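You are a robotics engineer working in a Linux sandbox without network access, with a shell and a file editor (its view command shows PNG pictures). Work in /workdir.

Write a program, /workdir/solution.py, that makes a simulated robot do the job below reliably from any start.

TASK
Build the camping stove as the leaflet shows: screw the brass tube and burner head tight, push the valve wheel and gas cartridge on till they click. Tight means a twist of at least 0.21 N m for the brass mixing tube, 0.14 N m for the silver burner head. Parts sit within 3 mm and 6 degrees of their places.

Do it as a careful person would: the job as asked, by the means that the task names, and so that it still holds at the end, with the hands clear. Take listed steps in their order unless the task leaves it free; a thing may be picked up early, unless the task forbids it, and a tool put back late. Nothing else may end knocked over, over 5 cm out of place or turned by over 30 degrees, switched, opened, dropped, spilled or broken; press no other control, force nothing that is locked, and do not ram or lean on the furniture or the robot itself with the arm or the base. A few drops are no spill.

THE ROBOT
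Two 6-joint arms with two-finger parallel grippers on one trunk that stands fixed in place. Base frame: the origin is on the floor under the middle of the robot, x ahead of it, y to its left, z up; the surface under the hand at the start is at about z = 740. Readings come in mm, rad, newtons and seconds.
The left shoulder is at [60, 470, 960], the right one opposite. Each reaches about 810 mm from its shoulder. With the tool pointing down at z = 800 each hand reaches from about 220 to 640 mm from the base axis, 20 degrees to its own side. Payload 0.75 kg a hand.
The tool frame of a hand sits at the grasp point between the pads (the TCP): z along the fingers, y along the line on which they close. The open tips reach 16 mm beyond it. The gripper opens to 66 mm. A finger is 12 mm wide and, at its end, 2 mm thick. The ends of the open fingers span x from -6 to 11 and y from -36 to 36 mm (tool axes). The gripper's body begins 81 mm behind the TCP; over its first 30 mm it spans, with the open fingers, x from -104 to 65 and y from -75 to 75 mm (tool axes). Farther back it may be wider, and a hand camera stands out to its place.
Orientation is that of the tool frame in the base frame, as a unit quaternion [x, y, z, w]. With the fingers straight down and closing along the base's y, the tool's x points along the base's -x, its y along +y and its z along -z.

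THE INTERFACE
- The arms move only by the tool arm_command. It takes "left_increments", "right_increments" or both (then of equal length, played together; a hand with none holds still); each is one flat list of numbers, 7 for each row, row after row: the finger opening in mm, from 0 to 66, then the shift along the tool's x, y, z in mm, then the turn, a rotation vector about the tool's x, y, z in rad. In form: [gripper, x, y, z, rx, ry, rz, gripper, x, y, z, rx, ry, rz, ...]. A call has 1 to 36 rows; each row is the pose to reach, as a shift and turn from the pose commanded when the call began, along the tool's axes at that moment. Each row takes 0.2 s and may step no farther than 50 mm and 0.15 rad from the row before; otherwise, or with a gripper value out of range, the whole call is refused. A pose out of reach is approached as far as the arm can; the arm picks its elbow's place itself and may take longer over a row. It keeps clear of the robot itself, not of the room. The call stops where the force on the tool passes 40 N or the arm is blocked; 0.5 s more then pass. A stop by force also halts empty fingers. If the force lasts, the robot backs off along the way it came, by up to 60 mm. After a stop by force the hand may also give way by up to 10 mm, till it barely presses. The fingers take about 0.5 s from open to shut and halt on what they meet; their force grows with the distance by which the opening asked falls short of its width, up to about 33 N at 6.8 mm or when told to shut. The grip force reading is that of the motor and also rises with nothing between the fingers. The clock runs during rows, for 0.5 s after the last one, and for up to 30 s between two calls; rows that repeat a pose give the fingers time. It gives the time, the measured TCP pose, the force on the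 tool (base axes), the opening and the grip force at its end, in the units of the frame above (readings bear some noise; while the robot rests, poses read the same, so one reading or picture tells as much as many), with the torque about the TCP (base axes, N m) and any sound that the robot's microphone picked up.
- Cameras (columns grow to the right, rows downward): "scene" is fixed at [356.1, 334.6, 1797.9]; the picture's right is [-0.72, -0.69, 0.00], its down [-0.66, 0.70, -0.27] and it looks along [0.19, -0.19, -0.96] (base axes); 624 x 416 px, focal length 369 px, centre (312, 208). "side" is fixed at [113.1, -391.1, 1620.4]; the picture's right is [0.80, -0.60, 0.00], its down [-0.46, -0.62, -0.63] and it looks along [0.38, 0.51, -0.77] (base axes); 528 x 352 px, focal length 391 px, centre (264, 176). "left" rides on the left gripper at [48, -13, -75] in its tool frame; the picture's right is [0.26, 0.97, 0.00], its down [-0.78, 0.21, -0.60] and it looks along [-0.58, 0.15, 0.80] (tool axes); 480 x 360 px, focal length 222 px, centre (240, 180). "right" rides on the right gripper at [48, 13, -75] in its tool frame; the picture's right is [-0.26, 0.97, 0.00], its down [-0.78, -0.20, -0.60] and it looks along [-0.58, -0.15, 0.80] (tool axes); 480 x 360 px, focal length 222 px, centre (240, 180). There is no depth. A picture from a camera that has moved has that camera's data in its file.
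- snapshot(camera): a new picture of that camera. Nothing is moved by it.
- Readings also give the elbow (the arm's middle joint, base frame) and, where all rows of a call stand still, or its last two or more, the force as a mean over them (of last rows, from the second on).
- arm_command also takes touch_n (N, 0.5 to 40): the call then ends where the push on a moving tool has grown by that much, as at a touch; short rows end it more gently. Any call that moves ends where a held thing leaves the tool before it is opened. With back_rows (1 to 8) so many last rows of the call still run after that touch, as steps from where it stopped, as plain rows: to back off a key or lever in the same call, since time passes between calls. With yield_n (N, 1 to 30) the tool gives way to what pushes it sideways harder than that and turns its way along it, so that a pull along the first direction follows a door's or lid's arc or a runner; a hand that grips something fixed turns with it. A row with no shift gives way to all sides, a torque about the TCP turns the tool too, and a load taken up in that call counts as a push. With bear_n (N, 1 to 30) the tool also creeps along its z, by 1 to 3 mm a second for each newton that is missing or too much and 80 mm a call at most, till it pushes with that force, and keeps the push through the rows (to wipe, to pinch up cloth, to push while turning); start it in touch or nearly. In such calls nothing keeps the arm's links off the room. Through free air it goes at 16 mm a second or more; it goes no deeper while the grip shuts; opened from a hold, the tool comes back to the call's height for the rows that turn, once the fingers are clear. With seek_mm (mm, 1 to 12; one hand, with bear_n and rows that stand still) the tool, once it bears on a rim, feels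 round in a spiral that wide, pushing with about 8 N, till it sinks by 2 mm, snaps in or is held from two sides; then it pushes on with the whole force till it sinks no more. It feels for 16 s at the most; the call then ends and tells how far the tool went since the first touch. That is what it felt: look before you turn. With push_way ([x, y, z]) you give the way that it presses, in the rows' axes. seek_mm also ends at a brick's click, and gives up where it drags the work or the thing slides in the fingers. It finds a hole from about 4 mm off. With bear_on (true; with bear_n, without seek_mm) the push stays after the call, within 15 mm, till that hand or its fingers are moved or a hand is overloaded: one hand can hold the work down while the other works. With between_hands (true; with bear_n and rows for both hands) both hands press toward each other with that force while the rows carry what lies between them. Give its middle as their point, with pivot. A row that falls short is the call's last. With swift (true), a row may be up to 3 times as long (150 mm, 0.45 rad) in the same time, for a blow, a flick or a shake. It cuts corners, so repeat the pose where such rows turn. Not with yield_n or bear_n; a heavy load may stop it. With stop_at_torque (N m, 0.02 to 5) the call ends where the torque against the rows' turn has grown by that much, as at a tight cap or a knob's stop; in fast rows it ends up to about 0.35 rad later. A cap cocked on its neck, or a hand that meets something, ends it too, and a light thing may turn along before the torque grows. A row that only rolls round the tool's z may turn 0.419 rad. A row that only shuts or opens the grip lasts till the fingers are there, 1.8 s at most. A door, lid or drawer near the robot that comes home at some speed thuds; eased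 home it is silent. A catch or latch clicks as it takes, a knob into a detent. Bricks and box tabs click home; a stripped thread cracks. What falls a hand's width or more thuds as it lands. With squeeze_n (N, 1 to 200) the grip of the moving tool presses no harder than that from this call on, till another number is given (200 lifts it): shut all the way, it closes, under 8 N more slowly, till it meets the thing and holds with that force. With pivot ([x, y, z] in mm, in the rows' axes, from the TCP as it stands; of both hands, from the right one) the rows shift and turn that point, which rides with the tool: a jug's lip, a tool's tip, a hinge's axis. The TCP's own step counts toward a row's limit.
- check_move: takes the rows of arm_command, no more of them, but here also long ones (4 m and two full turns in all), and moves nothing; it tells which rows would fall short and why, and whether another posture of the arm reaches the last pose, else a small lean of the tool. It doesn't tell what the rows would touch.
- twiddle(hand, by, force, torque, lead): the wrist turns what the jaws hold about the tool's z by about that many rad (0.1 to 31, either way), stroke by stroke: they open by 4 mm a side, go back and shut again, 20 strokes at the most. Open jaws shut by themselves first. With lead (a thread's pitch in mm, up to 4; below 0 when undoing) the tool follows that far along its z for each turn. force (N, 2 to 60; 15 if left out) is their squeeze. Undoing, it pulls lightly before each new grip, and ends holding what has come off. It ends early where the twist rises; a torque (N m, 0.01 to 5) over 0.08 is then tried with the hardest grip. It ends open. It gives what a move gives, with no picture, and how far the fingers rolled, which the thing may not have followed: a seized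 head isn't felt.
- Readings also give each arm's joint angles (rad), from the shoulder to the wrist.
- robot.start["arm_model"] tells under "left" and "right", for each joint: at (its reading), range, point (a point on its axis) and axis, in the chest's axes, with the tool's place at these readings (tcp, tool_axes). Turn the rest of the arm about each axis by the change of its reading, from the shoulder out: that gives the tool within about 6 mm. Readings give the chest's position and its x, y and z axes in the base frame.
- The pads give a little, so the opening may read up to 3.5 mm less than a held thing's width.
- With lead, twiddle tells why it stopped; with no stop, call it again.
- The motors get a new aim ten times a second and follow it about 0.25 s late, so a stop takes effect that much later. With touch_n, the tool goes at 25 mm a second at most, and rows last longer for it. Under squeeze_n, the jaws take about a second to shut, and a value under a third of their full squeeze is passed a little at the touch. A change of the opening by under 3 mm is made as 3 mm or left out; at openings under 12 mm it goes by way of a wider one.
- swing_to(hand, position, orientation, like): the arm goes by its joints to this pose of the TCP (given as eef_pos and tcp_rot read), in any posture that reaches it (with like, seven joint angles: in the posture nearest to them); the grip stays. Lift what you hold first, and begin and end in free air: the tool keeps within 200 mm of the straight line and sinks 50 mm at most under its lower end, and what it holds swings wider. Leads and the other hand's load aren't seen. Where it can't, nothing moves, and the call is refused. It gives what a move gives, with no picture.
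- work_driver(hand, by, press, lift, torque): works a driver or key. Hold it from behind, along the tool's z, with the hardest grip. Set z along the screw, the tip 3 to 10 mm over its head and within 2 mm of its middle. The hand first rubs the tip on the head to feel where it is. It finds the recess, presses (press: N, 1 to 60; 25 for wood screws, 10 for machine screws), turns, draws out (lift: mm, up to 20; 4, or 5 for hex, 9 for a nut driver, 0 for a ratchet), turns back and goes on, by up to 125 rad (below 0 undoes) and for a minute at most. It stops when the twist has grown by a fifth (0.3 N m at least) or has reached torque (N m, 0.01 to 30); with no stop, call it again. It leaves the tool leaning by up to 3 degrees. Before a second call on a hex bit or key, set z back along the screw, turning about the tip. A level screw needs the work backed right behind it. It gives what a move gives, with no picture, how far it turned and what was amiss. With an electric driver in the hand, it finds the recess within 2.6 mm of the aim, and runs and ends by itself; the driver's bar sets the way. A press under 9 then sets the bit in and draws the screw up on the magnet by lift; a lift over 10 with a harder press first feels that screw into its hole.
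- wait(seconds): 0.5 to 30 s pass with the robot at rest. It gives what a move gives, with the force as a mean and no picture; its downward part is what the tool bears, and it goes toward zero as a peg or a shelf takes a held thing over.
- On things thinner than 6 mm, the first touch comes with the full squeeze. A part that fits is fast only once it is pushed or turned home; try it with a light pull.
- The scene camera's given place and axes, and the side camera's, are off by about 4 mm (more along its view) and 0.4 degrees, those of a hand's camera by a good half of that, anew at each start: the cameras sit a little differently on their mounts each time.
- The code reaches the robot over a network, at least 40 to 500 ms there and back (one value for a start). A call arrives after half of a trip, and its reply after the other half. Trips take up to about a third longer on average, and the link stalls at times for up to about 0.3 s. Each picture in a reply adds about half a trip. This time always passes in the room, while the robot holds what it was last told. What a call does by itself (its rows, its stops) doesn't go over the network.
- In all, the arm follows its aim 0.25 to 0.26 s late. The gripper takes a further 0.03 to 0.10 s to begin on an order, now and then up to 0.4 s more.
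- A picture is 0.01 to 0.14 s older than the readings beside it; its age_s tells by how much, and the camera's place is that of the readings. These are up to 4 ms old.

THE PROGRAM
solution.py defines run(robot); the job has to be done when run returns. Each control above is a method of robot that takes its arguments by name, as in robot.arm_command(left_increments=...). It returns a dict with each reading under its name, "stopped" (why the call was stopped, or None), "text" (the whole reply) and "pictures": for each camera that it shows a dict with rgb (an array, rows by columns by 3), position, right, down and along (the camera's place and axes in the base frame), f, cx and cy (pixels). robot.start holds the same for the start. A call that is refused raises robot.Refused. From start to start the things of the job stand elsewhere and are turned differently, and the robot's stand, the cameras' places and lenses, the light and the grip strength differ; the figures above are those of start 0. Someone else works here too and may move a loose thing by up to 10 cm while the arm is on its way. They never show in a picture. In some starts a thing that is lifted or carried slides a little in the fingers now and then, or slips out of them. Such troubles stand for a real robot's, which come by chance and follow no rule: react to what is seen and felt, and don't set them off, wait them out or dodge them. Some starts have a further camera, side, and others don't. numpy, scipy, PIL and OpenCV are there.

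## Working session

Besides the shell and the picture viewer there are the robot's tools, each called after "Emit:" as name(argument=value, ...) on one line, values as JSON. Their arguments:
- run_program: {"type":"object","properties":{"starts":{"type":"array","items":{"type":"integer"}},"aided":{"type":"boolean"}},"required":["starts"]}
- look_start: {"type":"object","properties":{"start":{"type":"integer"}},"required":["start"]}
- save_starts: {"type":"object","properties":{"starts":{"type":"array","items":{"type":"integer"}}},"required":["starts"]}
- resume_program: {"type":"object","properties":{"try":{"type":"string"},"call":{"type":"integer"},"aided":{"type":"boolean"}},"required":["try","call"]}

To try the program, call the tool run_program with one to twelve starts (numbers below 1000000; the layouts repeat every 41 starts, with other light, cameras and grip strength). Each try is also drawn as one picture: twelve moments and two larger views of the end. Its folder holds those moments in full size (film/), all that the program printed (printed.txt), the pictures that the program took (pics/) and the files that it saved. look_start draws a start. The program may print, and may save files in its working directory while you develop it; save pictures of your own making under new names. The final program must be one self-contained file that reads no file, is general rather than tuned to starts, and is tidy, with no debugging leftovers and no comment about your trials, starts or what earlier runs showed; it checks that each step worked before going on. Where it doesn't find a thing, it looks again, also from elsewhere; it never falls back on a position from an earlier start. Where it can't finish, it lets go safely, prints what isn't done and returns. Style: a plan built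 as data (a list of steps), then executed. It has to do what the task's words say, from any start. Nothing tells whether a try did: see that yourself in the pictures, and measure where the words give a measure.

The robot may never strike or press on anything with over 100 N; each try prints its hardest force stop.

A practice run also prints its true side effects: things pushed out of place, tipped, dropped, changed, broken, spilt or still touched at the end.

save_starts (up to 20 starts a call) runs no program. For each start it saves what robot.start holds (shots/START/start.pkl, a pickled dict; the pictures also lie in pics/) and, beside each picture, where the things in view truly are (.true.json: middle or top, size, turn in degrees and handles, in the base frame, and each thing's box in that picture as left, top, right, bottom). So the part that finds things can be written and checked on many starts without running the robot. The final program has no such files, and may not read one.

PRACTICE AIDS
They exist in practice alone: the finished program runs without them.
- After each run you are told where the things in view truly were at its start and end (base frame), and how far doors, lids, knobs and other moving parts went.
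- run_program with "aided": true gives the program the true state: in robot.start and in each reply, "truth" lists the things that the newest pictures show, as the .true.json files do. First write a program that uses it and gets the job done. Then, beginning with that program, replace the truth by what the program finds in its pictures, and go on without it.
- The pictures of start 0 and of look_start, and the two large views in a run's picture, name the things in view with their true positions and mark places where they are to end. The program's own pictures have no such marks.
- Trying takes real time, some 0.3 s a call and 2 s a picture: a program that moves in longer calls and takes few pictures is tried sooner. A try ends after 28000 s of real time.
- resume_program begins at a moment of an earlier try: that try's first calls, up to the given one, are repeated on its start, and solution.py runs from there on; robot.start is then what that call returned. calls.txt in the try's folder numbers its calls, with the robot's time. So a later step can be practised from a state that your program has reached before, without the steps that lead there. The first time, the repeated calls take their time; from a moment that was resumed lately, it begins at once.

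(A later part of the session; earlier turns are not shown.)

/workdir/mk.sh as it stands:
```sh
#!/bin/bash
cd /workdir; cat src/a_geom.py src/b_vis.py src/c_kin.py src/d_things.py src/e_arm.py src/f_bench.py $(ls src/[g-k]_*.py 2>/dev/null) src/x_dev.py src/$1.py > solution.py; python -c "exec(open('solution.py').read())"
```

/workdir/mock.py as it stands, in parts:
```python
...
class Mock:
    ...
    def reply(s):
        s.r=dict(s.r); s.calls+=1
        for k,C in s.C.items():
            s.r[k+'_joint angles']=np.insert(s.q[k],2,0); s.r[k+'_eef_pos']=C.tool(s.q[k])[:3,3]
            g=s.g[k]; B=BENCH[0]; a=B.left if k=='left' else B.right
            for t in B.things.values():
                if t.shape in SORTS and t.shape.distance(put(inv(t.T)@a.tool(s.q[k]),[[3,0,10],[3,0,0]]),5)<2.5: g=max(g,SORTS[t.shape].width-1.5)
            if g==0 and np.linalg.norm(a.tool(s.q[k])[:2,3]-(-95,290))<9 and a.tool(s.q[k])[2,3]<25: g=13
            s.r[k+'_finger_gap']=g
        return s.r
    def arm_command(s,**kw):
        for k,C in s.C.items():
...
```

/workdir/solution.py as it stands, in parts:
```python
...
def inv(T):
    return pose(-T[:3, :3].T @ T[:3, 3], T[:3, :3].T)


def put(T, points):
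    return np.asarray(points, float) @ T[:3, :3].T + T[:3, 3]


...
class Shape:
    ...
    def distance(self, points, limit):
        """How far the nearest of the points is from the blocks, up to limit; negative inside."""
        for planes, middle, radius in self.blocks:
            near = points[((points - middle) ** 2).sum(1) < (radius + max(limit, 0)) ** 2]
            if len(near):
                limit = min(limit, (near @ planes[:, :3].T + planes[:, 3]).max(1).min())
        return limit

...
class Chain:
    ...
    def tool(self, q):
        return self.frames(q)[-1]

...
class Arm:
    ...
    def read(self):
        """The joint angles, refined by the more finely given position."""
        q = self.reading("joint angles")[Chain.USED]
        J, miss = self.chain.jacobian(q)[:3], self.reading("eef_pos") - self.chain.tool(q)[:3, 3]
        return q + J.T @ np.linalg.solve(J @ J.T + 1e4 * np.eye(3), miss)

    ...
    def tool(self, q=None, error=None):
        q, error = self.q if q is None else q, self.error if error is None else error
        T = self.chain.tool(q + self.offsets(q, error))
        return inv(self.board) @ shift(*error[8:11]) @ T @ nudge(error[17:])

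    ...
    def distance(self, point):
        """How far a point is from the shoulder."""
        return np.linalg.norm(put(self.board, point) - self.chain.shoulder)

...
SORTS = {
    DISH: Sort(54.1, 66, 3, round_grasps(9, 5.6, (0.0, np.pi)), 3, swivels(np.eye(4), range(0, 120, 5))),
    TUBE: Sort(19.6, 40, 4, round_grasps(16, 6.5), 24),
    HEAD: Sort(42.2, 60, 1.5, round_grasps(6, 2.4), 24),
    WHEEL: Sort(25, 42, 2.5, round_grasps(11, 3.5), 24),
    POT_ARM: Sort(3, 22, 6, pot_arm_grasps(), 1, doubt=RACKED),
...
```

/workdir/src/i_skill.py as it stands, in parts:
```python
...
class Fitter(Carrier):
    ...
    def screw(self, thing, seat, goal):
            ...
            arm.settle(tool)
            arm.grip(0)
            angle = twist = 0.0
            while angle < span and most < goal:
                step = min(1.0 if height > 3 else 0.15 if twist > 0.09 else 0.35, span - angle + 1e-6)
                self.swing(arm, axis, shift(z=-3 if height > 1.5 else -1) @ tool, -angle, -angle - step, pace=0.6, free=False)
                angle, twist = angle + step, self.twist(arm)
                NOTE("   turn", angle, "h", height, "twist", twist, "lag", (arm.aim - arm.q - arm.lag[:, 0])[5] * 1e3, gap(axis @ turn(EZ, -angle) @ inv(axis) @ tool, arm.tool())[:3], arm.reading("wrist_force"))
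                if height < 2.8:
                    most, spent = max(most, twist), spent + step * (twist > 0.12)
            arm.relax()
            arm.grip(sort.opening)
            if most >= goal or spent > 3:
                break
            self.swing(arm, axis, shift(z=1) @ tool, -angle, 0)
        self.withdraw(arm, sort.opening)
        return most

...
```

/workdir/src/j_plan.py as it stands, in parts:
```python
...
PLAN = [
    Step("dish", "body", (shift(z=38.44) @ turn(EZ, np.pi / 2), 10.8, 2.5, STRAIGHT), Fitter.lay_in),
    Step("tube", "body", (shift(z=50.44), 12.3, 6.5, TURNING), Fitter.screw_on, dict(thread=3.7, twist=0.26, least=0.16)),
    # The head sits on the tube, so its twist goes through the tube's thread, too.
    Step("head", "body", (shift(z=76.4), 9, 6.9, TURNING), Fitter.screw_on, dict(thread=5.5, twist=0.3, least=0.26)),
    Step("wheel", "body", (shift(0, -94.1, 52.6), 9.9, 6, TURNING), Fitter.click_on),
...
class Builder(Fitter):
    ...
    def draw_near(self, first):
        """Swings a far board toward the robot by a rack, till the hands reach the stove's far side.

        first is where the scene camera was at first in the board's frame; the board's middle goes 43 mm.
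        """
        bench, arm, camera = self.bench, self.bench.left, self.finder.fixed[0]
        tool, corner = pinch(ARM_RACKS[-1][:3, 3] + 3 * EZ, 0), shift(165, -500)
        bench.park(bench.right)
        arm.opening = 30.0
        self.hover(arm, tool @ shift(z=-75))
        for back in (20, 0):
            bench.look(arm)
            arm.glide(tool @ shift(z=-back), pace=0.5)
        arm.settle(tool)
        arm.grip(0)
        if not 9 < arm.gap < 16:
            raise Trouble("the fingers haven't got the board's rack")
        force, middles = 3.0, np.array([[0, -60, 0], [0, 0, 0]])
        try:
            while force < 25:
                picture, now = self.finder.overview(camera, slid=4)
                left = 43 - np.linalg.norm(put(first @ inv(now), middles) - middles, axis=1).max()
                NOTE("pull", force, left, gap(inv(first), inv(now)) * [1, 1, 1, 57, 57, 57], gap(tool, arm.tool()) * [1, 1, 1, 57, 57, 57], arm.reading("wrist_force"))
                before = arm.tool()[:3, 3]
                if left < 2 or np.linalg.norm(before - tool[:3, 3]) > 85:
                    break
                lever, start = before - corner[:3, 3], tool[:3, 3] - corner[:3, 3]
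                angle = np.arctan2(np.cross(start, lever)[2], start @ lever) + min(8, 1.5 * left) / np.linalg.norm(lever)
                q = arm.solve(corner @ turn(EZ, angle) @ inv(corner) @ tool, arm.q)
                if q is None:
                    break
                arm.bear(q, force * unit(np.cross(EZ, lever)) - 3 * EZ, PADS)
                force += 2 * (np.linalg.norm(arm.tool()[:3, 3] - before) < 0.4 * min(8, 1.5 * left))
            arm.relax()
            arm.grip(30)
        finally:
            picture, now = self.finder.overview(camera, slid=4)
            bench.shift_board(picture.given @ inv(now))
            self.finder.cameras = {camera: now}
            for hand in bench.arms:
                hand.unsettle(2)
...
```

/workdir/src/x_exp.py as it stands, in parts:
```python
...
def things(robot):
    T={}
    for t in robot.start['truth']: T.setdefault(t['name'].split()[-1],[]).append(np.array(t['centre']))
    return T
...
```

```bash
cd /workdir; python - <<'EOF'
s=open('mock.py').read()
a=s.index("            for t in B.things.values():"); b=s.index("        return s.r\n")
s=s[:a]+'''            for t in B.things.values():
                if t.shape in SORTS and (t is a.held or t.shape.distance(put(inv(t.T)@a.tool(s.q[k]),[[3,0,10],[3,0,0]]),5)<2.5): g=max(g,SORTS[t.shape].width-1.2)
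            if g<2 and TAG[0]=='': g=13
            s.r[k+'_finger_gap']=g
'''+s[b:]
open('mock.py','w').write(s)
EOF
cat > mk2.sh <<'EOF'
#!/bin/bash
export OMP_NUM_THREADS=1; k=0
for n in "$@"; do k=$((k+1)); mkdir -p v/m$k; (cd v/m$k; ln -sf ../../shots ../../solution.py .; python ../../mock.py $n; grep -E "relay|TROUBLE|Error|pull|line" notes.txt | cut -c1-150 | head -24) > v/o$k.txt 2>&1 & done; wait; for j in $(seq $k); do cat v/o$j.txt; done
EOF
chmod +x mk2.sh; ./mk2.sh 0 20
```

```text
Trying again: the tube has only come to 0.00 N m.
Trying again: the tube has only come to 0.00 N m.
Trying again: the tube has only come to 0.00 N m.
Trying again: the tube has only come to 0.00 N m.
Stopping: the tube has only come to 0.00 N m. Not done: tube, head, wheel, pot arm 1, pot arm 2, pot arm 3, petal 1, petal 2, petal 3, petal 4, petal 5, petal 6, cartridge.
start 0 calls 728 pics 112 robot s 2091 cpu 24
[119] pull 3.0 41.15 [ 1.76  0.58  0.    0.    0.   -0.2 ] [-0.03  0.14 -0.   -0.02 -0.   -0.01] [ 0.1 -0.1  0.2]
[121] pull 3.0 34.16 [-8.37 -2.84  0.    0.    0.    0.96] [15.58 -6.33  4.12  0.48  1.77 -0.95] [ 0.1 -0.1  0.2]
[123] pull 3.0 23.49 [-18.41  -6.46   0.     0.     0.     2.11] [ 31.5  -11.77   3.87   0.45   1.75  -2.14] [ 0.1 -0.1  0.2]
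[124] pull 3.0 12.86 [-28.34 -10.26   0.     0.     0.     3.26] [ 47.26 -17.49   3.63   0.4    1.73  -3.34] [ 0.1 -0.1  0.2]
[126] pull 3.0 2.31 [-38.12 -14.24   0.     0.     0.     4.41] [ 62.8  -23.46   3.39   0.36   1.7   -4.53] [ 0.1 -0.1  0.2]
[128] pull 3.0 -5.3 [-45.13 -17.23   0.     0.     0.     5.23] [ 73.94 -28.     3.22   0.33   1.68  -5.4 ] [ 0.1 -0.1  0.2]
[148] relay 1.19 direct inf
[241] relay 1.09 direct 7.66
[664] TROUBLE the tube has only come to 0.00 N m
[1018] TROUBLE the tube has only come to 0.00 N m
[1372] TROUBLE the tube has only come to 0.00 N m
[1726] TROUBLE the tube has only come to 0.00 N m
[2080] TROUBLE the tube has only come to 0.00 N m
Trying again: the tube has only come to 0.00 N m.
Trying again: the tube has only come to 0.00 N m.
Trying again: the tube has only come to 0.00 N m.
Trying again: the tube has only come to 0.00 N m.
Stopping: the tube has only come to 0.00 N m. Not done: tube, head, wheel, pot arm 1, pot arm 2, pot arm 3, petal 1, petal 2, petal 3, petal 4, petal 5, petal 6, cartridge.
start 20 calls 685 pics 102 robot s 1997 cpu 20
[570] TROUBLE the tube has only come to 0.00 N m
[924] TROUBLE the tube has only come to 0.00 N m
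[1278] TROUBLE the tube has only come to 0.00 N m
[1632] TROUBLE the tube has only come to 0.00 N m
[1986] TROUBLE the tube has only come to 0.00 N m
```

```bash
cd /workdir; python - <<'EOF'
p='/workdir/src/i_skill.py'; s=open(p).read()
s=s.replace('''                if height < 2.8:
                    most, spent = max(most, twist), spent + step * (twist > 0.12)
''','''                spent += step * (twist > 0.12)
                if height < 2.8 or spent > 1.5:
                    most = max(most, twist)
''')
open(p,'w').write(s)
p='/workdir/src/j_plan.py'; s=open(p).read()
s=s.replace('''                lever, start = before - corner[:3, 3], tool[:3, 3] - corner[:3, 3]
                angle = np.arctan2(np.cross(start, lever)[2], start @ lever) + min(8, 1.5 * left) / np.linalg.norm(lever)
''','''                lever, start, step = before - corner[:3, 3], tool[:3, 3] - corner[:3, 3], min(8, 1.3 * left)
                angle = np.arctan2(np.cross(start, lever)[2], start @ lever) + step / np.linalg.norm(lever)
''')
s=s.replace("force += 2 * (np.linalg.norm(arm.tool()[:3, 3] - before) < 0.4 * min(8, 1.5 * left))","force += 2.4 * (1 - np.linalg.norm(arm.tool()[:3, 3] - before) / step)")
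open(p,'w').write(s)
EOF
./mk.sh e14; ./mk2.sh 0 20
```

```text
The stove is built.
start 0 calls 374 pics 110 robot s 942 cpu 53
[119] pull 3.0 41.15 [ 1.76  0.58  0.    0.    0.   -0.2 ] [-0.03  0.14 -0.   -0.02 -0.   -0.01] [ 0.1 -0.1  0.2]
[121] pull 0.18 34.16 [-8.37 -2.84  0.    0.    0.    0.96] [15.58 -6.33  4.12  0.48  1.77 -0.95] [ 0.1 -0.1  0.2]
[123] pull -0.53 27.78 [-14.38  -4.98   0.     0.     0.     1.65] [25.67 -7.99  2.27 -0.03  0.46 -1.74] [ 0.1 -0.1  0.2]
[124] pull -0.63 22.54 [-19.3   -6.79   0.     0.     0.     2.21] [ 33.58 -10.46   1.75  -0.15   0.12  -2.31] [ 0.1 -0.1  0.2]
[126] pull -0.63 17.48 [-24.04  -8.58   0.     0.     0.     2.76] [ 41.08 -13.25   1.63  -0.16   0.07  -2.86] [ 0.1 -0.1  0.2]
[127] pull -0.61 12.44 [-28.73 -10.41   0.     0.     0.     3.31] [ 48.5  -16.14   1.57  -0.17   0.06  -3.41] [ 0.1 -0.1  0.2]
[129] pull -0.6 7.42 [-33.39 -12.29   0.     0.     0.     3.85] [ 55.86 -19.11   1.52  -0.17   0.06  -3.95] [ 0.1 -0.1  0.2]
[130] pull -0.58 2.4 [-38.04 -14.2    0.     0.     0.     4.4 ] [ 63.2  -22.14   1.47  -0.16   0.07  -4.49] [ 0.1 -0.1  0.2]
[132] pull -0.55 0.45 [-39.84 -14.96   0.     0.     0.     4.61] [ 66.04 -23.34   1.46  -0.16   0.07  -4.7 ] [ 0.1 -0.1  0.2]
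[152] relay 1.29 direct inf
[239] relay 1.2 direct 7.63
[347] relay 1.96 direct inf
[623] relay 4.08 direct inf
The stove is built.
start 20 calls 307 pics 96 robot s 784 cpu 55
[495] relay 2.65 direct inf
```

```bash
cd /workdir; python - <<'EOF'
p='/workdir/src/j_plan.py'; s=open(p).read()
s=s.replace("force, middles = 3.0, np.array([[0, -60, 0], [0, 0, 0]])","force, middle = 3.0, np.array([0, -34, 0])")
s=s.replace("left = 43 - np.linalg.norm(put(first @ inv(now), middles) - middles, axis=1).max()","left = 44.5 - np.linalg.norm(put(first @ inv(now), middle) - middle)")
s=s.replace("the board's middle goes 43 mm.","the stove goes 44 mm.")
open(p,'w').write(s)
EOF
./mk.sh e14
```

```text
(no output)
```

Emit:
run_program(starts=[0,8,17,20])

```text
start 0: the program ran to its end; ended at 1770 s after 797 calls; force stops 0; side effects: none; picture: runs/030_start0/film.png
truly, at the start (base frame, mm): black slotted dish middle [527.0, -259.0, 763.0], turned 161.0 degrees; steel pot arm middle [474.0, 439.0, 789.0], turned 0.0 degrees; steel pot arm middle [474.0, 389.0, 789.0], turned 0.0 degrees; steel pot arm middle [474.0, 339.0, 789.0], turned 0.0 degrees; gold wind petal middle [608.0, 474.0, 784.0], turned 0.0 degrees; gold wind petal middle [608.0, 434.0, 784.0], turned 0.0 degrees; gold wind petal middle [608.0, 394.0, 784.0], turned 0.0 degrees; gold wind petal middle [608.0, 354.0, 784.0], turned 0.0 degrees; gold wind petal middle [608.0, 314.0, 784.0], turned 0.0 degrees; gold wind petal middle [608.0, 274.0, 784.0], turned 0.0 degrees; brass mixing tube middle [519.0, -102.0, 772.0], turned -129.0 degrees; silver burner head middle [538.0, -22.0, 762.0], turned -137.0 degrees; black valve wheel middle [410.0, -138.0, 763.0], turned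 140.0 degrees; blue gas cartridge middle [673.0, -83.0, 787.0], turned -180.0 degrees; stove board middle [558.0, 90.0, 753.0], turned -90.0 degrees; orange stove body middle [558.0, 116.0, 786.0], turned -90.0 degrees
truly, at the end (base frame, mm): black slotted dish middle [513.0, 136.0, 801.0], turned -84.0 degrees; steel pot arm middle [473.0, 107.0, 831.0], turned -144.0 degrees; steel pot arm middle [509.0, 185.0, 831.0], turned 96.0 degrees; steel pot arm middle [558.0, 116.0, 831.0], turned -24.0 degrees; gold wind petal middle [538.0, 191.0, 825.0], turned -24.0 degrees; gold wind petal middle [574.0, 142.0, 825.0], turned -84.0 degrees; gold wind petal middle [478.0, 185.0, 825.0], turned 36.0 degrees; gold wind petal middle [453.0, 131.0, 825.0], turned -84.0 degrees; gold wind petal middle [488.0, 81.0, 825.0], turned -24.0 degrees; gold wind petal middle [548.0, 86.0, 825.0], turned -144.0 degrees; brass mixing tube middle [513.0, 136.0, 823.0], turned -107.0 degrees; silver burner head middle [513.0, 136.0, 838.0], turned -103.0 degrees; black valve wheel middle [522.0, 43.0, 816.0], turned 54.0 degrees; blue gas cartridge middle [533.0, -68.0, 788.0], turned -174.0 degrees; green hiking shorts middle [629.0, -593.0, 773.0], its own corners (two of the hem, then the upper outer ends) [[581.0, -583.0, 741.0], [587.0, -700.0, 741.0], [696.0, -714.0, 745.0], [722.0, -565.0, 743.0]], the middle of its top edge [650.0, -669.0, 741.0], 19% lying open
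Trying again: the right hand doesn't get to where it should.
The stove is built.

start 8: the program ran to its end; ended at 1469 s after 706 calls; force stops 0; side effects: none; picture: runs/030_start8/film.png
truly, at the start (base frame, mm): black slotted dish middle [476.0, -485.0, 763.0], turned 84.0 degrees; steel pot arm middle [423.0, 289.0, 789.0], turned 0.0 degrees; steel pot arm middle [423.0, 239.0, 789.0], turned 0.0 degrees; steel pot arm middle [423.0, 189.0, 789.0], turned 0.0 degrees; gold wind petal middle [558.0, 324.0, 784.0], turned 0.0 degrees; gold wind petal middle [558.0, 284.0, 784.0], turned 0.0 degrees; gold wind petal middle [558.0, 244.0, 784.0], turned 0.0 degrees; gold wind petal middle [558.0, 204.0, 784.0], turned 0.0 degrees; gold wind petal middle [558.0, 164.0, 784.0], turned 0.0 degrees; gold wind petal middle [558.0, 124.0, 784.0], turned 0.0 degrees; brass mixing tube middle [377.0, -6.0, 772.0], turned 68.0 degrees; silver burner head middle [408.0, -83.0, 762.0], turned -163.0 degrees; black valve wheel middle [520.0, -167.0, 763.0], turned -139.0 degrees; blue gas cartridge middle [623.0, -233.0, 787.0], turned -180.0 degrees; orange stove body middle [508.0, -33.0, 786.0], turned -90.0 degrees; stove board middle [508.0, -60.0, 753.0], turned -90.0 degrees
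truly, at the end (base frame, mm): black slotted dish middle [465.0, -12.0, 801.0], turned 35.0 degrees; steel pot arm middle [357.0, 270.0, 789.0], turned 5.0 degrees; steel pot arm middle [361.0, 220.0, 789.0], turned 5.0 degrees; steel pot arm middle [370.0, 22.0, 772.0], turned 31.0 degrees; gold wind petal middle [488.0, 313.0, 784.0], turned 5.0 degrees; gold wind petal middle [491.0, 273.0, 784.0], turned 5.0 degrees; gold wind petal middle [495.0, 234.0, 784.0], turned 5.0 degrees; gold wind petal middle [498.0, 194.0, 784.0], turned 5.0 degrees; gold wind petal middle [502.0, 154.0, 784.0], turned 5.0 degrees; gold wind petal middle [505.0, 114.0, 784.0], turned 5.0 degrees; brass mixing tube middle [465.0, -12.0, 823.0], turned 46.0 degrees; silver burner head middle [465.0, -12.0, 838.0], turned 151.0 degrees; black valve wheel middle [473.0, -105.0, 816.0], turned -136.0 degrees; blue gas cartridge middle [600.0, -235.0, 787.0], turned -175.0 degrees
Trying again: the right hand doesn't get to where it should.
Trying again: the left hand doesn't get to where it should.
Trying again: the left hand doesn't get to where it should.
Trying again: the left hand doesn't get to where it should.
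Trying again: no hand can bring the pot arm 1 to its place.
Stopping: no hand can bring the pot arm 1 to its place. Not done: pot arm 1, pot arm 2, pot arm 3, petal 1, petal 2, petal 3, petal 4, petal 5, petal 6, cartridge.

start 17: the program ran to its end; ended at 1746 s after 827 calls; force stops 0; side effects: none; picture: runs/030_start17/film.png
truly, at the start (base frame, mm): black slotted dish middle [428.0, -326.0, 763.0], turned -40.0 degrees; steel pot arm middle [373.0, 439.0, 789.0], turned 0.0 degrees; steel pot arm middle [373.0, 389.0, 789.0], turned 0.0 degrees; steel pot arm middle [373.0, 339.0, 789.0], turned 0.0 degrees; gold wind petal middle [508.0, 474.0, 784.0], turned 0.0 degrees; gold wind petal middle [508.0, 434.0, 784.0], turned 0.0 degrees; gold wind petal middle [508.0, 394.0, 784.0], turned 0.0 degrees; gold wind petal middle [508.0, 354.0, 784.0], turned 0.0 degrees; gold wind petal middle [508.0, 314.0, 784.0], turned 0.0 degrees; gold wind petal middle [508.0, 274.0, 784.0], turned 0.0 degrees; brass mixing tube middle [475.0, -82.0, 772.0], turned -145.0 degrees; silver burner head middle [323.0, 101.0, 762.0], turned 143.0 degrees; black valve wheel middle [346.0, 15.0, 763.0], turned 180.0 degrees; blue gas cartridge middle [573.0, -83.0, 787.0], turned -180.0 degrees; orange stove body middle [458.0, 117.0, 786.0], turned -90.0 degrees; stove board middle [458.0, 90.0, 753.0], turned -90.0 degrees
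truly, at the end (base frame, mm): black slotted dish middle [458.0, 150.0, 801.0], turned 30.0 degrees; steel pot arm middle [416.0, 124.0, 831.0], turned -150.0 degrees; steel pot arm middle [458.0, 200.0, 831.0], turned 90.0 degrees; steel pot arm middle [502.0, 128.0, 831.0], turned -30.0 degrees; gold wind petal middle [509.0, 472.0, 784.0], turned 0.0 degrees; gold wind petal middle [509.0, 432.0, 784.0], turned 0.0 degrees; gold wind petal middle [509.0, 392.0, 784.0], turned 0.0 degrees; gold wind petal middle [509.0, 352.0, 784.0], turned 0.0 degrees; gold wind petal middle [317.0, 27.0, 756.0], turned 26.0 degrees; gold wind petal middle [489.0, 98.0, 825.0], turned -150.0 degrees; brass mixing tube middle [458.0, 150.0, 823.0], turned -107.0 degrees; silver burner head middle [458.0, 150.0, 838.0], turned 128.0 degrees; black valve wheel middle [459.0, 56.0, 816.0], turned -168.0 degrees; blue gas cartridge middle [574.0, -84.0, 787.0], turned -180.0 degrees; green hiking shorts middle [529.0, -592.0, 773.0], its own corners (two of the hem, then the upper outer ends) [[482.0, -582.0, 741.0], [487.0, -699.0, 741.0], [596.0, -714.0, 745.0], [622.0, -565.0, 743.0]], the middle of its top edge [551.0, -669.0, 741.0], 19% lying open
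Trying again: the petal 2 doesn't go into its seat.
Trying again: the left hand doesn't get to where it should.
Trying again: the left hand doesn't get to where it should.
Trying again: the left hand doesn't get to where it should.
Stopping: the left hand doesn't get to where it should. Not done: petal 2, petal 3, petal 4, petal 5, petal 6, cartridge.

start 20: the program ran to its end; ended at 1575 s after 774 calls; force stops 0; side effects: none; picture: runs/030_start20/film.png
truly, at the start (base frame, mm): black slotted dish middle [315.0, -332.0, 763.0], turned -46.0 degrees; steel pot arm middle [324.0, 339.0, 789.0], turned 0.0 degrees; steel pot arm middle [324.0, 289.0, 789.0], turned 0.0 degrees; steel pot arm middle [324.0, 239.0, 789.0], turned 0.0 degrees; gold wind petal middle [458.0, 374.0, 784.0], turned 0.0 degrees; gold wind petal middle [458.0, 334.0, 784.0], turned 0.0 degrees; gold wind petal middle [458.0, 294.0, 784.0], turned 0.0 degrees; gold wind petal middle [458.0, 254.0, 784.0], turned 0.0 degrees; gold wind petal middle [458.0, 214.0, 784.0], turned 0.0 degrees; gold wind petal middle [458.0, 174.0, 784.0], turned 0.0 degrees; brass mixing tube middle [322.0, -20.0, 772.0], turned 168.0 degrees; silver burner head middle [337.0, -204.0, 762.0], turned -5.0 degrees; black valve wheel middle [282.0, -161.0, 763.0], turned -101.0 degrees; blue gas cartridge middle [523.0, -183.0, 787.0], turned -180.0 degrees; orange stove body middle [408.0, 16.0, 786.0], turned -90.0 degrees; stove board middle [408.0, -10.0, 753.0], turned -90.0 degrees
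truly, at the end (base frame, mm): black slotted dish middle [409.0, 50.0, 801.0], turned 149.0 degrees; steel pot arm middle [366.0, 26.0, 831.0], turned -152.0 degrees; steel pot arm middle [411.0, 99.0, 831.0], turned 89.0 degrees; steel pot arm middle [451.0, 24.0, 831.0], turned -31.0 degrees; gold wind petal middle [440.0, 102.0, 825.0], turned -31.0 degrees; gold wind petal middle [470.0, 49.0, 825.0], turned -91.0 degrees; gold wind petal middle [379.0, 103.0, 825.0], turned -151.0 degrees; gold wind petal middle [348.0, 51.0, 825.0], turned -91.0 degrees; gold wind petal middle [379.0, -3.0, 825.0], turned -30.0 degrees; gold wind petal middle [440.0, -2.0, 825.0], turned -149.0 degrees; brass mixing tube middle [409.0, 50.0, 823.0], turned 109.0 degrees; silver burner head middle [409.0, 50.0, 838.0], turned -52.0 degrees; black valve wheel middle [409.0, -44.0, 816.0], turned -102.0 degrees; blue gas cartridge middle [408.0, -156.0, 788.0], turned 179.0 degrees; green hiking shorts middle [479.0, -693.0, 773.0], its own corners (two of the hem, then the upper outer ends) [[431.0, -683.0, 741.0], [437.0, -800.0, 741.0], [546.0, -814.0, 745.0], [572.0, -665.0, 743.0]], the middle of its top edge [500.0, -769.0, 741.0], 19% lying open
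Trying again: the left hand doesn't get to where it should.
Trying again: the right hand doesn't get to where it should.
The stove is built.
```

```bash
cd /workdir; tail -qn1 runs/030*/notes.txt; for d in runs/030*; do echo == $d; grep -E "STEP|TROUBLE|relay" $d/notes.txt | cut -c1-90 | tr '\n' ' ' | sed 's/STEP //g; s/hand doesn.t get to where it should/NOSETTLE/g' | cut -c1-1200; echo; done; grep pull runs/030_start8/notes.txt | cut -c1-170 | head -20
```

```text
real 2416.178409954002 cpu 128.366646083 {'calls': 2190.715643503023, 'pics': 96.41086688503492} calls 797 pics 153
real 2474.585766141001 cpu 130.207017963 {'calls': 2250.690602396997, 'pics': 93.50166943902877} calls 827 pics 145
real 2090.9821127259966 cpu 134.827289419 {'calls': 1896.395438042011, 'pics': 59.28693399397889} calls 774 pics 132
real 2203.2407678599993 cpu 88.427014837 {'calls': 2038.2461694739868, 'pics': 76.38843681900471} calls 706 pics 124
== runs/030_start0
[182] dish [201] relay 1.11 direct inf [295] tube [321] relay 0.99 direct 7.53 [717] head [742] relay 1.62 direct 6.81 [1044] wheel [1167] pot arm 1 [1219] pot arm 2 [1267] pot arm 3 [1314] petal 1 [1314] relay 3.73 direct inf [1418] petal 2 [1485] petal 3 [1528] petal 4 [1568] petal 5 [1626] petal 6 [1667] cartridge [1725] TROUBLE the right NOSETTLE [1728] cartridge 

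== runs/030_start17
[132] dish [152] relay 1.37 direct inf [250] tube [273] relay 0.77 direct 4.27 [614] head [919] wheel [1016] pot arm 1 [1069] pot arm 2 [1133] pot arm 3 [1180] petal 1 [1180] relay 3.51 direct 5.2 [1281] petal 2 [1475] TROUBLE the petal 2 doesn't go into its seat [1478] petal 2 [1582] TROUBLE the left NOSETTLE [1585] petal 2 [1615] TROUBLE the left NOSETTLE [1619] petal 2 [1701] TROUBLE the left NOSETTLE [1704] petal 2 [1717] TROUBLE the left NOSETTLE 

== runs/030_start20
[116] dish [175] tube [305] TROUBLE the left NOSETTLE [310] tube [604] head [891] wheel [977] pot arm 1 [1029] pot arm 2 [1075] pot arm 3 [1119] petal 1 [1119] relay 2.75 direct inf [1204] petal 2 [1268] petal 3 [1327] petal 4 [1383] petal 5 [1435] petal 6 [1478] cartridge [1536] TROUBLE the right NOSETTLE [1539] cartridge 

== runs/030_start8
[175] dish [240] tube [678] head [1071] TROUBLE the right NOSETTLE [1076] head [1106] wheel [1202] pot arm 1 [1312] TROUBLE the left NOSETTLE [1314] pot arm 1 [1357] TROUBLE the left NOSETTLE [1359] pot arm 1 [1435] TROUBLE the left NOSETTLE [1436] pot arm 1 [1436] relay inf direct inf [1436] TROUBLE no hand can bring the pot arm 1 to its place [1439] pot arm 1 [1439] relay inf direct inf [1439] TROUBLE no hand can bring the pot arm 1 to its place 

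[134] pull 3.0 44.46 [ 0.02 -0.04 -0.01 -0.    0.   -0.04] [ 0.46 -0.32  0.71 -0.21  0.15  0.02] [-4.4  2.5  1.7]
[137] pull 5.27 44.48 [ 0.01 -0.01 -0.01 -0.    0.   -0.03] [ 0.76 -0.01  0.69  0.39 -0.03 -0.42] [21.6 -2.   1.4]
[139] pull 7.33 43.92 [-0.6  -0.1  -0.03 -0.    0.    0.04] [ 1.88  0.02  0.54  1.2   0.34 -0.97] [22.  -0.7  0.4]
[142] pull 8.93 42.66 [-1.89 -0.47 -0.04 -0.    0.01  0.18] [ 4.56 -0.13  0.59  1.36  0.89 -1.39] [27.4  0.7  0.5]
[144] pull 9.45 39.96 [-4.73 -0.99 -0.05  0.    0.01  0.49] [10.65 -1.43  1.38  1.57  1.75 -1.85] [23.3  2.5  0.1]
[146] pull 8.64 35.36 [-9.6  -1.79 -0.03 -0.    0.01  1.05] [21.1  -3.24  2.8   1.59  2.53 -2.4 ] [21.9  2.9  0.4]
[149] pull 8.99 31.74 [-13.39  -2.59  -0.05  -0.     0.01   1.5 ] [27.71 -4.88  3.04  1.48  2.63 -3.11] [23.   1.9  0.1]
[151] pull 9.19 28.17 [-17.08  -3.54  -0.07  -0.     0.01   1.91] [34.81 -6.72  3.6   1.46  2.54 -4.74] [23.6  3.4  0. ]
[153] pull 9.41 25.04 [-20.37  -4.21  -0.08   0.     0.01   2.29] [41.81 -8.47  4.14  1.33  2.87 -5.42] [22.2  4.3 -0.7]
[156] pull 9.77 21.43 [-24.04  -5.49  -0.09  -0.     0.01   2.72] [ 48.35 -10.38   4.13   1.3    3.1   -6.24] [24.3  4.3 -0.4]
[158] pull 9.73 17.03 [-28.52  -6.95  -0.11  -0.     0.01   3.24] [ 55.93 -13.33   3.98   1.27   3.23  -7.22] [21.6  7.1  0.4]
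[160] pull 8.77 11.14 [-34.44  -9.17  -0.13  -0.     0.02   3.93] [ 66.47 -17.09   4.16   1.     3.6   -8.08] [16.4  7.9 -0.4]
[163] pull 9.71 9.07 [-36.47 -10.07  -0.16  -0.     0.02   4.16] [ 71.05 -18.72   3.98   0.95   2.91  -9.24] [21.2  5.4  0. ]
[165] pull 9.8 5.88 [-39.64 -11.45  -0.2   -0.     0.02   4.56] [ 78.3  -21.35   3.96   0.99   3.19 -10.43] [21.1  6.5 -0.8]
[167] pull 10.04 2.66 [-42.81 -12.81  -0.24   0.     0.02   4.93] [ 84.75 -23.72   3.96   0.86   3.34 -11.5 ] [21.9  5.3 -0.7]
```

```bash
cd /workdir; for d in runs/030*; do echo == $d; grep -B4 "TROUBLE" $d/notes.txt | cut -c1-170 | head -24; done
```

```text
== runs/030_start0
  r look n251 sup0.72 z1.1 [ 0.18 -0.19 -0.08 -0.07 -0.06 -0.06] #150
  r body n815 sup0.60 z2.0 [-0.14  1.27  0.03  0.18 -0.09  0.33] #150
  r near n122 sup0.66 z0.6 [ 0.17  0.02 -0.95  0.06 -0.08  0.  ] #150
  r far n148 sup0.50 z4.2 [  0.75  -3.17 -17.44  -1.05  -0.27   0.05] #150
[1725] TROUBLE the right hand doesn't get to where it should
== runs/030_start17
[1468]   toward [0.   0.75] 4 -> [ 1.03 -1.75 12.94 -0.22 -0.57 -0.23] [-4.4 -2.6 18.2]
[1470]   toward [0.   0.75] 1 -> [ 1.37 -1.55 11.86 -0.17 -0.93 -0.45] [-1.  -6.6 21.8]
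[1472]   push 7 -> [ 1.17 -0.31  4.15 -0.82  0.33  0.35] [-8.2  6.3  7.7]
[1475]   toward [-0.25  0.75] 24 -> [ 1.8   3.62 18.22  0.06  0.25  0.11] [ 0.6 -0.9 -7.2]
[1475] TROUBLE the petal 2 doesn't go into its seat
--
  l body n1023 sup0.64 z0.2 [ 0.04 -0.07  0.03 -0.01  0.01 -0.04] #127
  l dish n736 sup0.63 z0.1 [0.   0.01 0.   0.01 0.   0.01] #127
  l near n54 sup0.75 z1.5 [-0.12  0.38 -0.06  0.53 -0.44  0.13] #127
  l far n54 sup0.76 z1.2 [ 0.03  0.35 -0.7   0.42 -0.4   0.08] #127
[1582] TROUBLE the left hand doesn't get to where it should
--
  l body n1013 sup0.65 z0.3 [ 0.05  0.08  0.03  0.02 -0.03 -0.01] #131
  l dish n725 sup0.64 z0.2 [ 0.01 -0.02 -0.02 -0.02 -0.02 -0.01] #131
  l near n54 sup0.79 z0.4 [ 0.02 -0.13  0.23 -0.1  -0.1   0.  ] #131
  l far n52 sup0.80 z0.9 [-4.19  0.08 -1.33 -0.02  5.87  0.07] #131
[1615] TROUBLE the left hand doesn't get to where it should
--
  l body n1036 sup0.65 z0.5 [ 0.14 -0.01  0.04 -0.02 -0.08 -0.02] #141
  l dish n737 sup0.65 z0.5 [-0.01 -0.05  0.02 -0.06 -0.02 -0.01] #141
  l near n52 sup0.79 z1.4 [0.53 0.27 0.07 0.43 0.57 0.01] #141
  l far n53 sup0.78 z1.3 [ 1.85  0.38 -0.3   0.45 -1.56  0.03] #141
[1701] TROUBLE the left hand doesn't get to where it should
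--
== runs/030_start20
[288] stroke left 2.88 tilt 0.0 [ 0.89  0.85  1.   -0.07  1.33  1.4 ]
  l look n142 sup0.69 z1.4 [ 0.32 -0.33  0.23  0.06  0.04  0.04] #36
  l body n947 sup0.69 z2.2 [-0.11  0.75  0.01 -0.23 -0.11  0.64] #36
  l tube n216 sup0.67 z1.8 [-0.34  0.02  1.96 -0.1  -0.29 -0.  ] #36
[305] TROUBLE the left hand doesn't get to where it should
--
  r look n130 sup0.70 z0.8 [-0.    0.21  0.03  0.02  0.05  0.02] #129
  r body n288 sup0.59 z1.8 [-0.14  1.16  0.29  0.13 -0.03  0.16] #129
  r near n116 sup0.79 z0.8 [ 0.08  0.14 -1.04  0.02 -0.04 -0.  ] #129
  r far n116 sup0.79 z0.4 [ 0.08  0.01 -1.4  -0.04 -0.05  0.  ] #129
[1536] TROUBLE the right hand doesn't get to where it should
== runs/030_start8
[1058]    turn 1.57 h 1.57 twist 0.05 lag 21.22 [-0.07  0.83  0.7 ] [-14.2 -20.6   3.8]
  r look n126 sup0.75 z1.0 [ 0.37 -0.1  -0.06  0.01 -0.02  0.06] #82
  r body n834 sup0.58 z0.6 [-0.1   0.05 -0.1   0.09 -0.04 -0.02] #82
  r head n142 sup0.77 z0.5 [ 0.02  0.03 -0.41 -0.11 -0.   -0.  ] #82
[1071] TROUBLE the right hand doesn't get to where it should
--
  l body n392 sup0.75 z0.4 [-0.07 -0.24  0.08  0.03 -0.02 -0.01] #104
  l dish n136 sup0.82 z0.2 [ 0.02  0.01 -0.03  0.02  0.01 -0.01] #104
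  l near n55 sup0.80 z0.1 [ 0.05  0.02  0.01 -0.   -0.09 -0.05] #104
  l far n44 sup0.73 z2.0 [-5.81  0.2  -0.7   0.18 -2.09  0.21] #104
[1312] TROUBLE the left hand doesn't get to where it should
--
  l body n404 sup0.73 z0.2 [-0.07 -0.06  0.05  0.03 -0.02 -0.01] #110
  l dish n146 sup0.79 z0.2 [-0.02  0.01 -0.04  0.   -0.01  0.06] #110
  l near n54 sup0.78 z0.1 [ 0.14  0.03 -0.08  0.04 -0.1   0.03] #110
  l far n44 sup0.71 z2.0 [-5.92  0.22 -0.92  0.26 -1.95  0.24] #110
[1357] TROUBLE the left hand doesn't get to where it should
--
  l body n487 sup0.73 z0.2 [ 0.02 -0.09 -0.03 -0.01 -0.01 -0.05] #122
  l dish n228 sup0.75 z0.2 [ 0.01 -0.01 -0.01 -0.01  0.07 -0.02] #122
  l near n54 sup0.75 z0.3 [ 0.42  0.13  0.09  0.1  -0.44 -0.  ] #122
  l far n54 sup0.76 z0.3 [ 0.87  0.13  0.07  0.08 -0.88  0.02] #122
[1435] TROUBLE the left hand doesn't get to where it should
CHECKPOINT potarm1+++ call 694
```

```bash
cd /workdir; awk '/STEP pot arm 1/{f=1} f' runs/030_start8/notes.txt | grep -vE " (body|dish|far) " | cut -c1-150 | head -64
```

```text
[1202] STEP pot arm 1
[1202] direct 1.34 stretch 574.74 tilt 30.0
  l look n356 sup0.85 z0.7 [-0.33 -1.93 -0.11 -0.02 -0.01 -0.1 ] #93
  l look n264 sup0.86 z0.6 [-0.18  0.13  0.04 -0.   -0.    0.02] #94
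[1229] pick left pot arm 1 gap 2.2 off [-0.4   0.41 -0.17 -0.14  0.17 -0.02]
  l look n77 sup0.85 z1.5 [ 1.37  0.04 -0.09  0.04  0.08  0.09] #95
  l near n56 sup0.79 z1.2 [ 0.26  0.05  0.29 -0.12  1.1   0.14] #95
[1242]   toward [0. 0.] 19 -> [-1.68 -0.1  13.54  0.18  0.45 -0.13] [ 16.8 -20.1  -3.6]
[1244]   toward [0. 0.] 15 -> [-0.11 -1.32 14.27 -0.17 -0.06 -0.14] [ 15.8 -20.4  -3.4]
  l look n77 sup0.83 z1.0 [ 0.21  0.09 -0.09  0.09 -0.01  0.02] #96
  l near n56 sup0.76 z0.2 [-0.19 -0.02  0.15 -0.05  0.25  0.01] #96
[1249]   toward [0. 0.] 5 -> [ 3.87 -0.94 11.23  0.05 -0.73 -0.25] [ 5.6 -8.8  6. ]
[1250]   toward [0. 0.] 2 -> [ 5.22 -1.64 11.4  -0.34 -1.1  -0.17] [0.  0.2 5.1]
[1252]   push 7 -> [-0.78 -0.54 10.94 -1.07  0.97  0.89] [-6.8  9.7  6.5]
[1255]   toward [0.25 0.25] 25 -> [-0.97  2.21 21.8   0.26  0.6   0.19] [  9.3 -11.9  -5.2]
  l look n80 sup0.84 z0.4 [ 0.04  0.08  0.02  0.04 -0.    0.01] #97
  l near n56 sup0.76 z0.9 [ 1.7  -0.07  0.11 -0.07 -1.75 -0.2 ] #97
[1258]   toward [0.25 0.25] 19 -> [-0.29  1.6  21.24  0.01 -0.03  0.18] [-11.7  16.4   0.8]
[1259]   toward [0.25 0.25] 15 -> [ 1.27 -1.43 16.38 -0.05 -0.05  0.11] [-12.7  17.    0.5]
  l look n81 sup0.84 z0.7 [ 0.1   0.19  0.08  0.01  0.01 -0.01] #98
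  l near n56 sup0.78 z0.1 [ 0.02  0.    0.11 -0.02 -0.05 -0.03] #98
[1265]   toward [0.25 0.25] 5 -> [ 2.54 -0.9  10.88 -0.35 -0.49  0.01] [ 1.3 -1.1  7.3]
[1267]   toward [0.25 0.25] 2 -> [ 5.21 -0.94 10.85 -0.43 -1.11 -0.16] [-8.2 12.   3.6]
[1269]   push 7 -> [ 3.42 -0.3  11.12 -1.17  0.74  0.93] [-6.6  9.6  9.6]
[1272]   toward [0.25 0.25] 25 -> [ 2.4   0.69 23.81 -0.19 -0.03  0.31] [ 16.8 -21.3  -2.7]
  l look n81 sup0.85 z0.5 [ 0.08  0.06 -0.07  0.05 -0.    0.  ] #99
  l near n56 sup0.76 z0.1 [-0.05 -0.04  0.01 -0.02  0.09 -0.04] #99
[1275]   toward [0.25 0.25] 19 -> [ 2.52  0.21 22.34 -0.26 -0.2   0.06] [ 14.7 -18.7  -1.6]
[1276]   toward [0.25 0.25] 15 -> [ 1.62 -0.71 17.64 -0.35 -0.17  0.08] [ 1.3 -1.8  3.8]
  l look n78 sup0.84 z0.6 [-0.04 -0.02 -0.01  0.04 -0.01 -0.01] #100
  l near n56 sup0.78 z0.1 [-0.35  0.01  0.01  0.02  0.36 -0.03] #100
[1280]   toward [0.25 0.25] 5 -> [ 3.12 -0.26 10.78 -0.11 -0.68 -0.34] [  9.2 -11.3   8.4]
[1282]   toward [0.25 0.25] 2 -> [ 4.62 -0.71 10.9  -0.11 -1.16 -0.39] [ 4.5 -6.9  9.2]
[1284]   push 7 -> [-1.05 -0.07 10.26 -0.95  1.02  0.78] [-5.8  8.3 10.6]
[1286]   toward [0.5  0.25] 25 -> [-0.42  1.55 22.11  0.35  0.41  0.21] [ 10.  -13.2  -4.5]
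  l look n82 sup0.84 z0.4 [0.08 0.1  0.06 0.02 0.01 0.01] #101
  l near n56 sup0.79 z0.6 [ 0.73  0.02  0.29  0.09 -0.95 -0.12] #101
[1289]   toward [0.5  0.25] 19 -> [-0.41  1.04 19.83  0.23  0.16  0.12] [-9.  11.7  0.4]
[1291]   toward [0.5  0.25] 15 -> [ 0.12  1.14 14.89  0.27  0.26  0.06] [-6.3  7.8  3.3]
  l look n77 sup0.84 z0.3 [-0.02  0.08  0.02  0.02 -0.01 -0.02] #102
  l near n56 sup0.78 z0.2 [ 0.04  0.04 -0.07  0.02 -0.04 -0.07] #102
[1297]   toward [0.5  0.25] 5 -> [ 4.14 -0.72 10.97 -0.14 -0.9  -0.1 ] [ 6.5 -9.4  8.9]
[1298]   toward [0.5  0.25] 2 -> [ 4.76 -1.28 10.92 -0.21 -1.2  -0.31] [ 7.  -9.9 10.3]
[1300]   push 7 -> [ 0.66 -0.24 10.7  -1.08  0.97  0.91] [-7.6  9.5 10.3]
[1303]   toward [0.25 1.  ] 25 -> [-2.86  3.14 19.64  0.36  0.73  0.19] [ 1.5 -1.9 -6.4]
  l look n82 sup0.83 z0.5 [0.1  0.03 0.05 0.03 0.01 0.  ] #103
  l near n56 sup0.80 z0.5 [ 0.68  0.06  0.12  0.07 -0.81 -0.12] #103
[1306]   toward [0.25 1.  ] 19 -> [-0.12  2.47 18.83  0.12  0.3  -0.09] [-14.   17.6  -0.9]
[1307]   toward [0.25 1.  ] 15 -> [ 1.43  1.06 16.28  0.22 -0.33  0.  ] [-0.9  2.1  3.9]
  l look n79 sup0.84 z0.4 [-0.07  0.03  0.03  0.02 -0.02 -0.01] #104
  l near n55 sup0.80 z0.1 [ 0.05  0.02  0.01 -0.   -0.09 -0.05] #104
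[1312] TROUBLE the left hand doesn't get to where it should
CHECKPOINT potarm1+ call 603
[1314] STEP pot arm 1
[1314] direct 0.98 stretch 580.16 tilt 28.28
  l look n79 sup0.85 z0.6 [ 0.01 -0.07 -0.02  0.05  0.    0.01] #105
  l near n55 sup0.81 z0.1 [-0.02  0.03  0.06  0.   -0.02 -0.04] #105
[1319]   toward [0. 0.] 19 -> [-0.53 -0.13 17.9  -0.14  0.16 -0.06] [-1.9  1.7  3.9]
[1320]   toward [0. 0.] 15 -> [-0.41 -0.29 13.91 -0.2   0.15  0.08] [ 2.9 -2.6  4.1]
  l look n77 sup0.84 z0.2 [ 0.01  0.03  0.02  0.02 -0.   -0.  ] #106
  l near n55 sup0.81 z0.1 [-0.07  0.02  0.14 -0.01 -0.   -0.02] #106
[1326]   toward [0. 0.] 5 -> [ 1.98 -0.7  11.27  0.   -0.69 -0.19] [-3.3  4.2  6.7]
[1328]   toward [0. 0.] 2 -> [ 2.99 -1.11 11.35 -0.08 -1.02 -0.36] [ 5.8 -9.5 11.7]
[1330]   push 7 -> [-0.06 -0.27 11.22 -0.99  0.73  0.73] [-4.3  7.7 11. ]
```

```bash
cd /workdir; awk '/STEP petal 2/{f=1} f' runs/030_start17/notes.txt | grep -vE " (body|dish|far) " | cut -c1-150 | head -44
```

```text
[1281] STEP petal 2
[1281] direct 0.17 stretch 552.79 tilt 0.0
  l look n246 sup0.73 z3.5 [ 0.36 -1.01  0.41  0.11  0.03  0.06] #98
  l look n201 sup0.71 z1.4 [-0.06 -0.31  0.18  0.02  0.    0.01] #99
[1311] pick left petal 2 gap 0.8 off [ 0.54  0.62  0.68  0.16  0.16 -0.24]
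  l look n290 sup0.74 z1.5 [ 0.08  0.24  0.14 -0.04  0.12 -0.05] #100
  l near n50 sup0.55 z2.8 [ 1.45 -0.58 -1.71  0.11 -1.58  0.15] #100
[1332]   toward [0. 0.] 18 -> [-0.19  0.26 18.55  0.17 -0.14  0.17] [ 1.4 -3.6  3.8]
[1333]   toward [0. 0.] 14 -> [ 1.36 -0.27 13.88 -0.09 -0.58 -0.  ] [ 3.3 -5.4  4.1]
  l look n275 sup0.72 z0.7 [-0.07 -0.03 -0.2  -0.    0.02 -0.02] #101
  l near n51 sup0.59 z1.2 [ 1.3  -0.2  -0.14 -0.04 -1.69 -0.39] #101
[1336]   toward [0. 0.] 4 -> [ 0.96 -1.12  8.24  0.13 -0.32  0.01] [-12.7  15.3   5.6]
[1338]   toward [0. 0.] 1 -> [ 0.96 -1.57  8.13 -0.06 -0.44 -0.34] [-2.2  0.4 11.7]
[1340]   push 7 -> [ 0.63 -1.15  8.13 -0.3  -0.2  -0.14] [-4.7  4.  11.8]
[1343]   toward [-0.25  0.25] 24 -> [-2.91  1.09 19.2   0.33  0.86 -0.24] [ 4.3 -4.6 -5.7]
  l look n313 sup0.73 z1.3 [ 0.2  -0.05  0.25  0.    0.02 -0.05] #102
  l near n54 sup0.73 z0.9 [ 0.78  0.02 -0.92 -0.   -1.16 -0.3 ] #102
[1346]   toward [-0.25  0.25] 18 -> [-1.71 -0.54 16.07  0.18  0.33 -0.39] [-14.2  17.1   0.4]
[1348]   toward [-0.25  0.25] 14 -> [-1.46  0.43 16.12  0.11  0.46 -0.21] [-3.   3.5 -2. ]
  l look n311 sup0.72 z1.1 [-0.06  0.12  0.06 -0.05  0.01 -0.02] #103
  l near n55 sup0.74 z0.4 [-0.63 -0.05  0.24  0.03  0.26 -0.03] #103
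[1356]   toward [-0.25  0.25] 4 -> [ 0.99 -1.04  7.67 -0.15 -0.16 -0.12] [ 10.5 -18.6   1.8]
[1357]   toward [-0.25  0.25] 1 -> [ 0.97 -0.96  7.67 -0.25 -0.39 -0.18] [  9.7 -13.6   1.8]
[1359]   push 7 -> [ 1.   -0.95  7.45 -0.26  0.04  0.01] [-7.7  9.  12.6]
[1362]   toward [-0.25  0.25] 24 -> [-1.15  2.24 22.04  0.09  0.53 -0.09] [ 5.3 -4.1 -4.9]
  l look n306 sup0.71 z0.6 [ 0.04  0.01  0.12 -0.02  0.02 -0.03] #104
  l near n54 sup0.79 z1.0 [ 1.42 -0.16 -0.1  -0.15 -1.   -0.22] #104
[1365]   toward [-0.25  0.25] 18 -> [-1.65 -0.28 16.24  0.42  0.48 -0.24] [-12.1  18.4  -0.3]
[1366]   toward [-0.25  0.25] 14 -> [ 0.9  -0.83 15.   -0.17  0.02  0.1 ] [ 13.9 -20.1   0.1]
  l look n311 sup0.72 z0.7 [-0.01  0.1   0.   -0.03  0.02 -0.01] #105
  l near n52 sup0.74 z0.6 [-0.5   0.1   0.08  0.13  0.17  0.16] #105
[1373]   toward [-0.25  0.25] 4 -> [-0.87 -1.12  7.18  0.09 -0.22 -0.21] [ 0.1 -5.4  9.5]
[1375]   toward [-0.25  0.25] 1 -> [-0.58 -1.34  7.06  0.08 -0.52 -0.22] [  5.8 -13.   13.3]
[1377]   push 7 -> [-0.71 -1.18  7.14 -0.18 -0.4  -0.17] [-2.3 -0.4 12. ]
[1380]   toward [0.  0.5] 24 -> [-2.59  1.07 19.4  -0.01  0.47 -0.12] [-8.5 12.2 -2.9]
  l look n325 sup0.72 z0.8 [-0.04 -0.03 -0.15  0.02  0.05 -0.02] #106
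  l near n51 sup0.77 z0.9 [ 1.23  0.02  0.15  0.09 -0.5  -0.25] #106
[1383]   toward [0.  0.5] 18 -> [-1.86  0.46 17.19  0.09  0.24 -0.24] [-11.6  14.7   1.3]
[1384]   toward [0.  0.5] 14 -> [-0.81 -0.48 11.93 -0.05 -0.07  0.05] [ 5.3 -8.   2.1]
  l look n321 sup0.73 z0.8 [-0.05  0.07  0.07 -0.04 -0.   -0.01] #107
  l near n54 sup0.74 z0.7 [ 0.03  0.01 -0.24 -0.01 -0.91  0.13] #107
[1391]   toward [0.  0.5] 4 -> [ 0.09 -0.63  7.84 -0.08 -0.16 -0.31] [-14.2  15.8   2.7]
[1393]   toward [0.  0.5] 1 -> [ 0.39 -1.54  7.67 -0.12 -0.58 -0.1 ] [  5.5 -13.3  11.9]
[1395]   push 7 -> [ 0.25 -1.2   7.81 -0.3  -0.15 -0.25] [-8.1  6.2 10.6]
```

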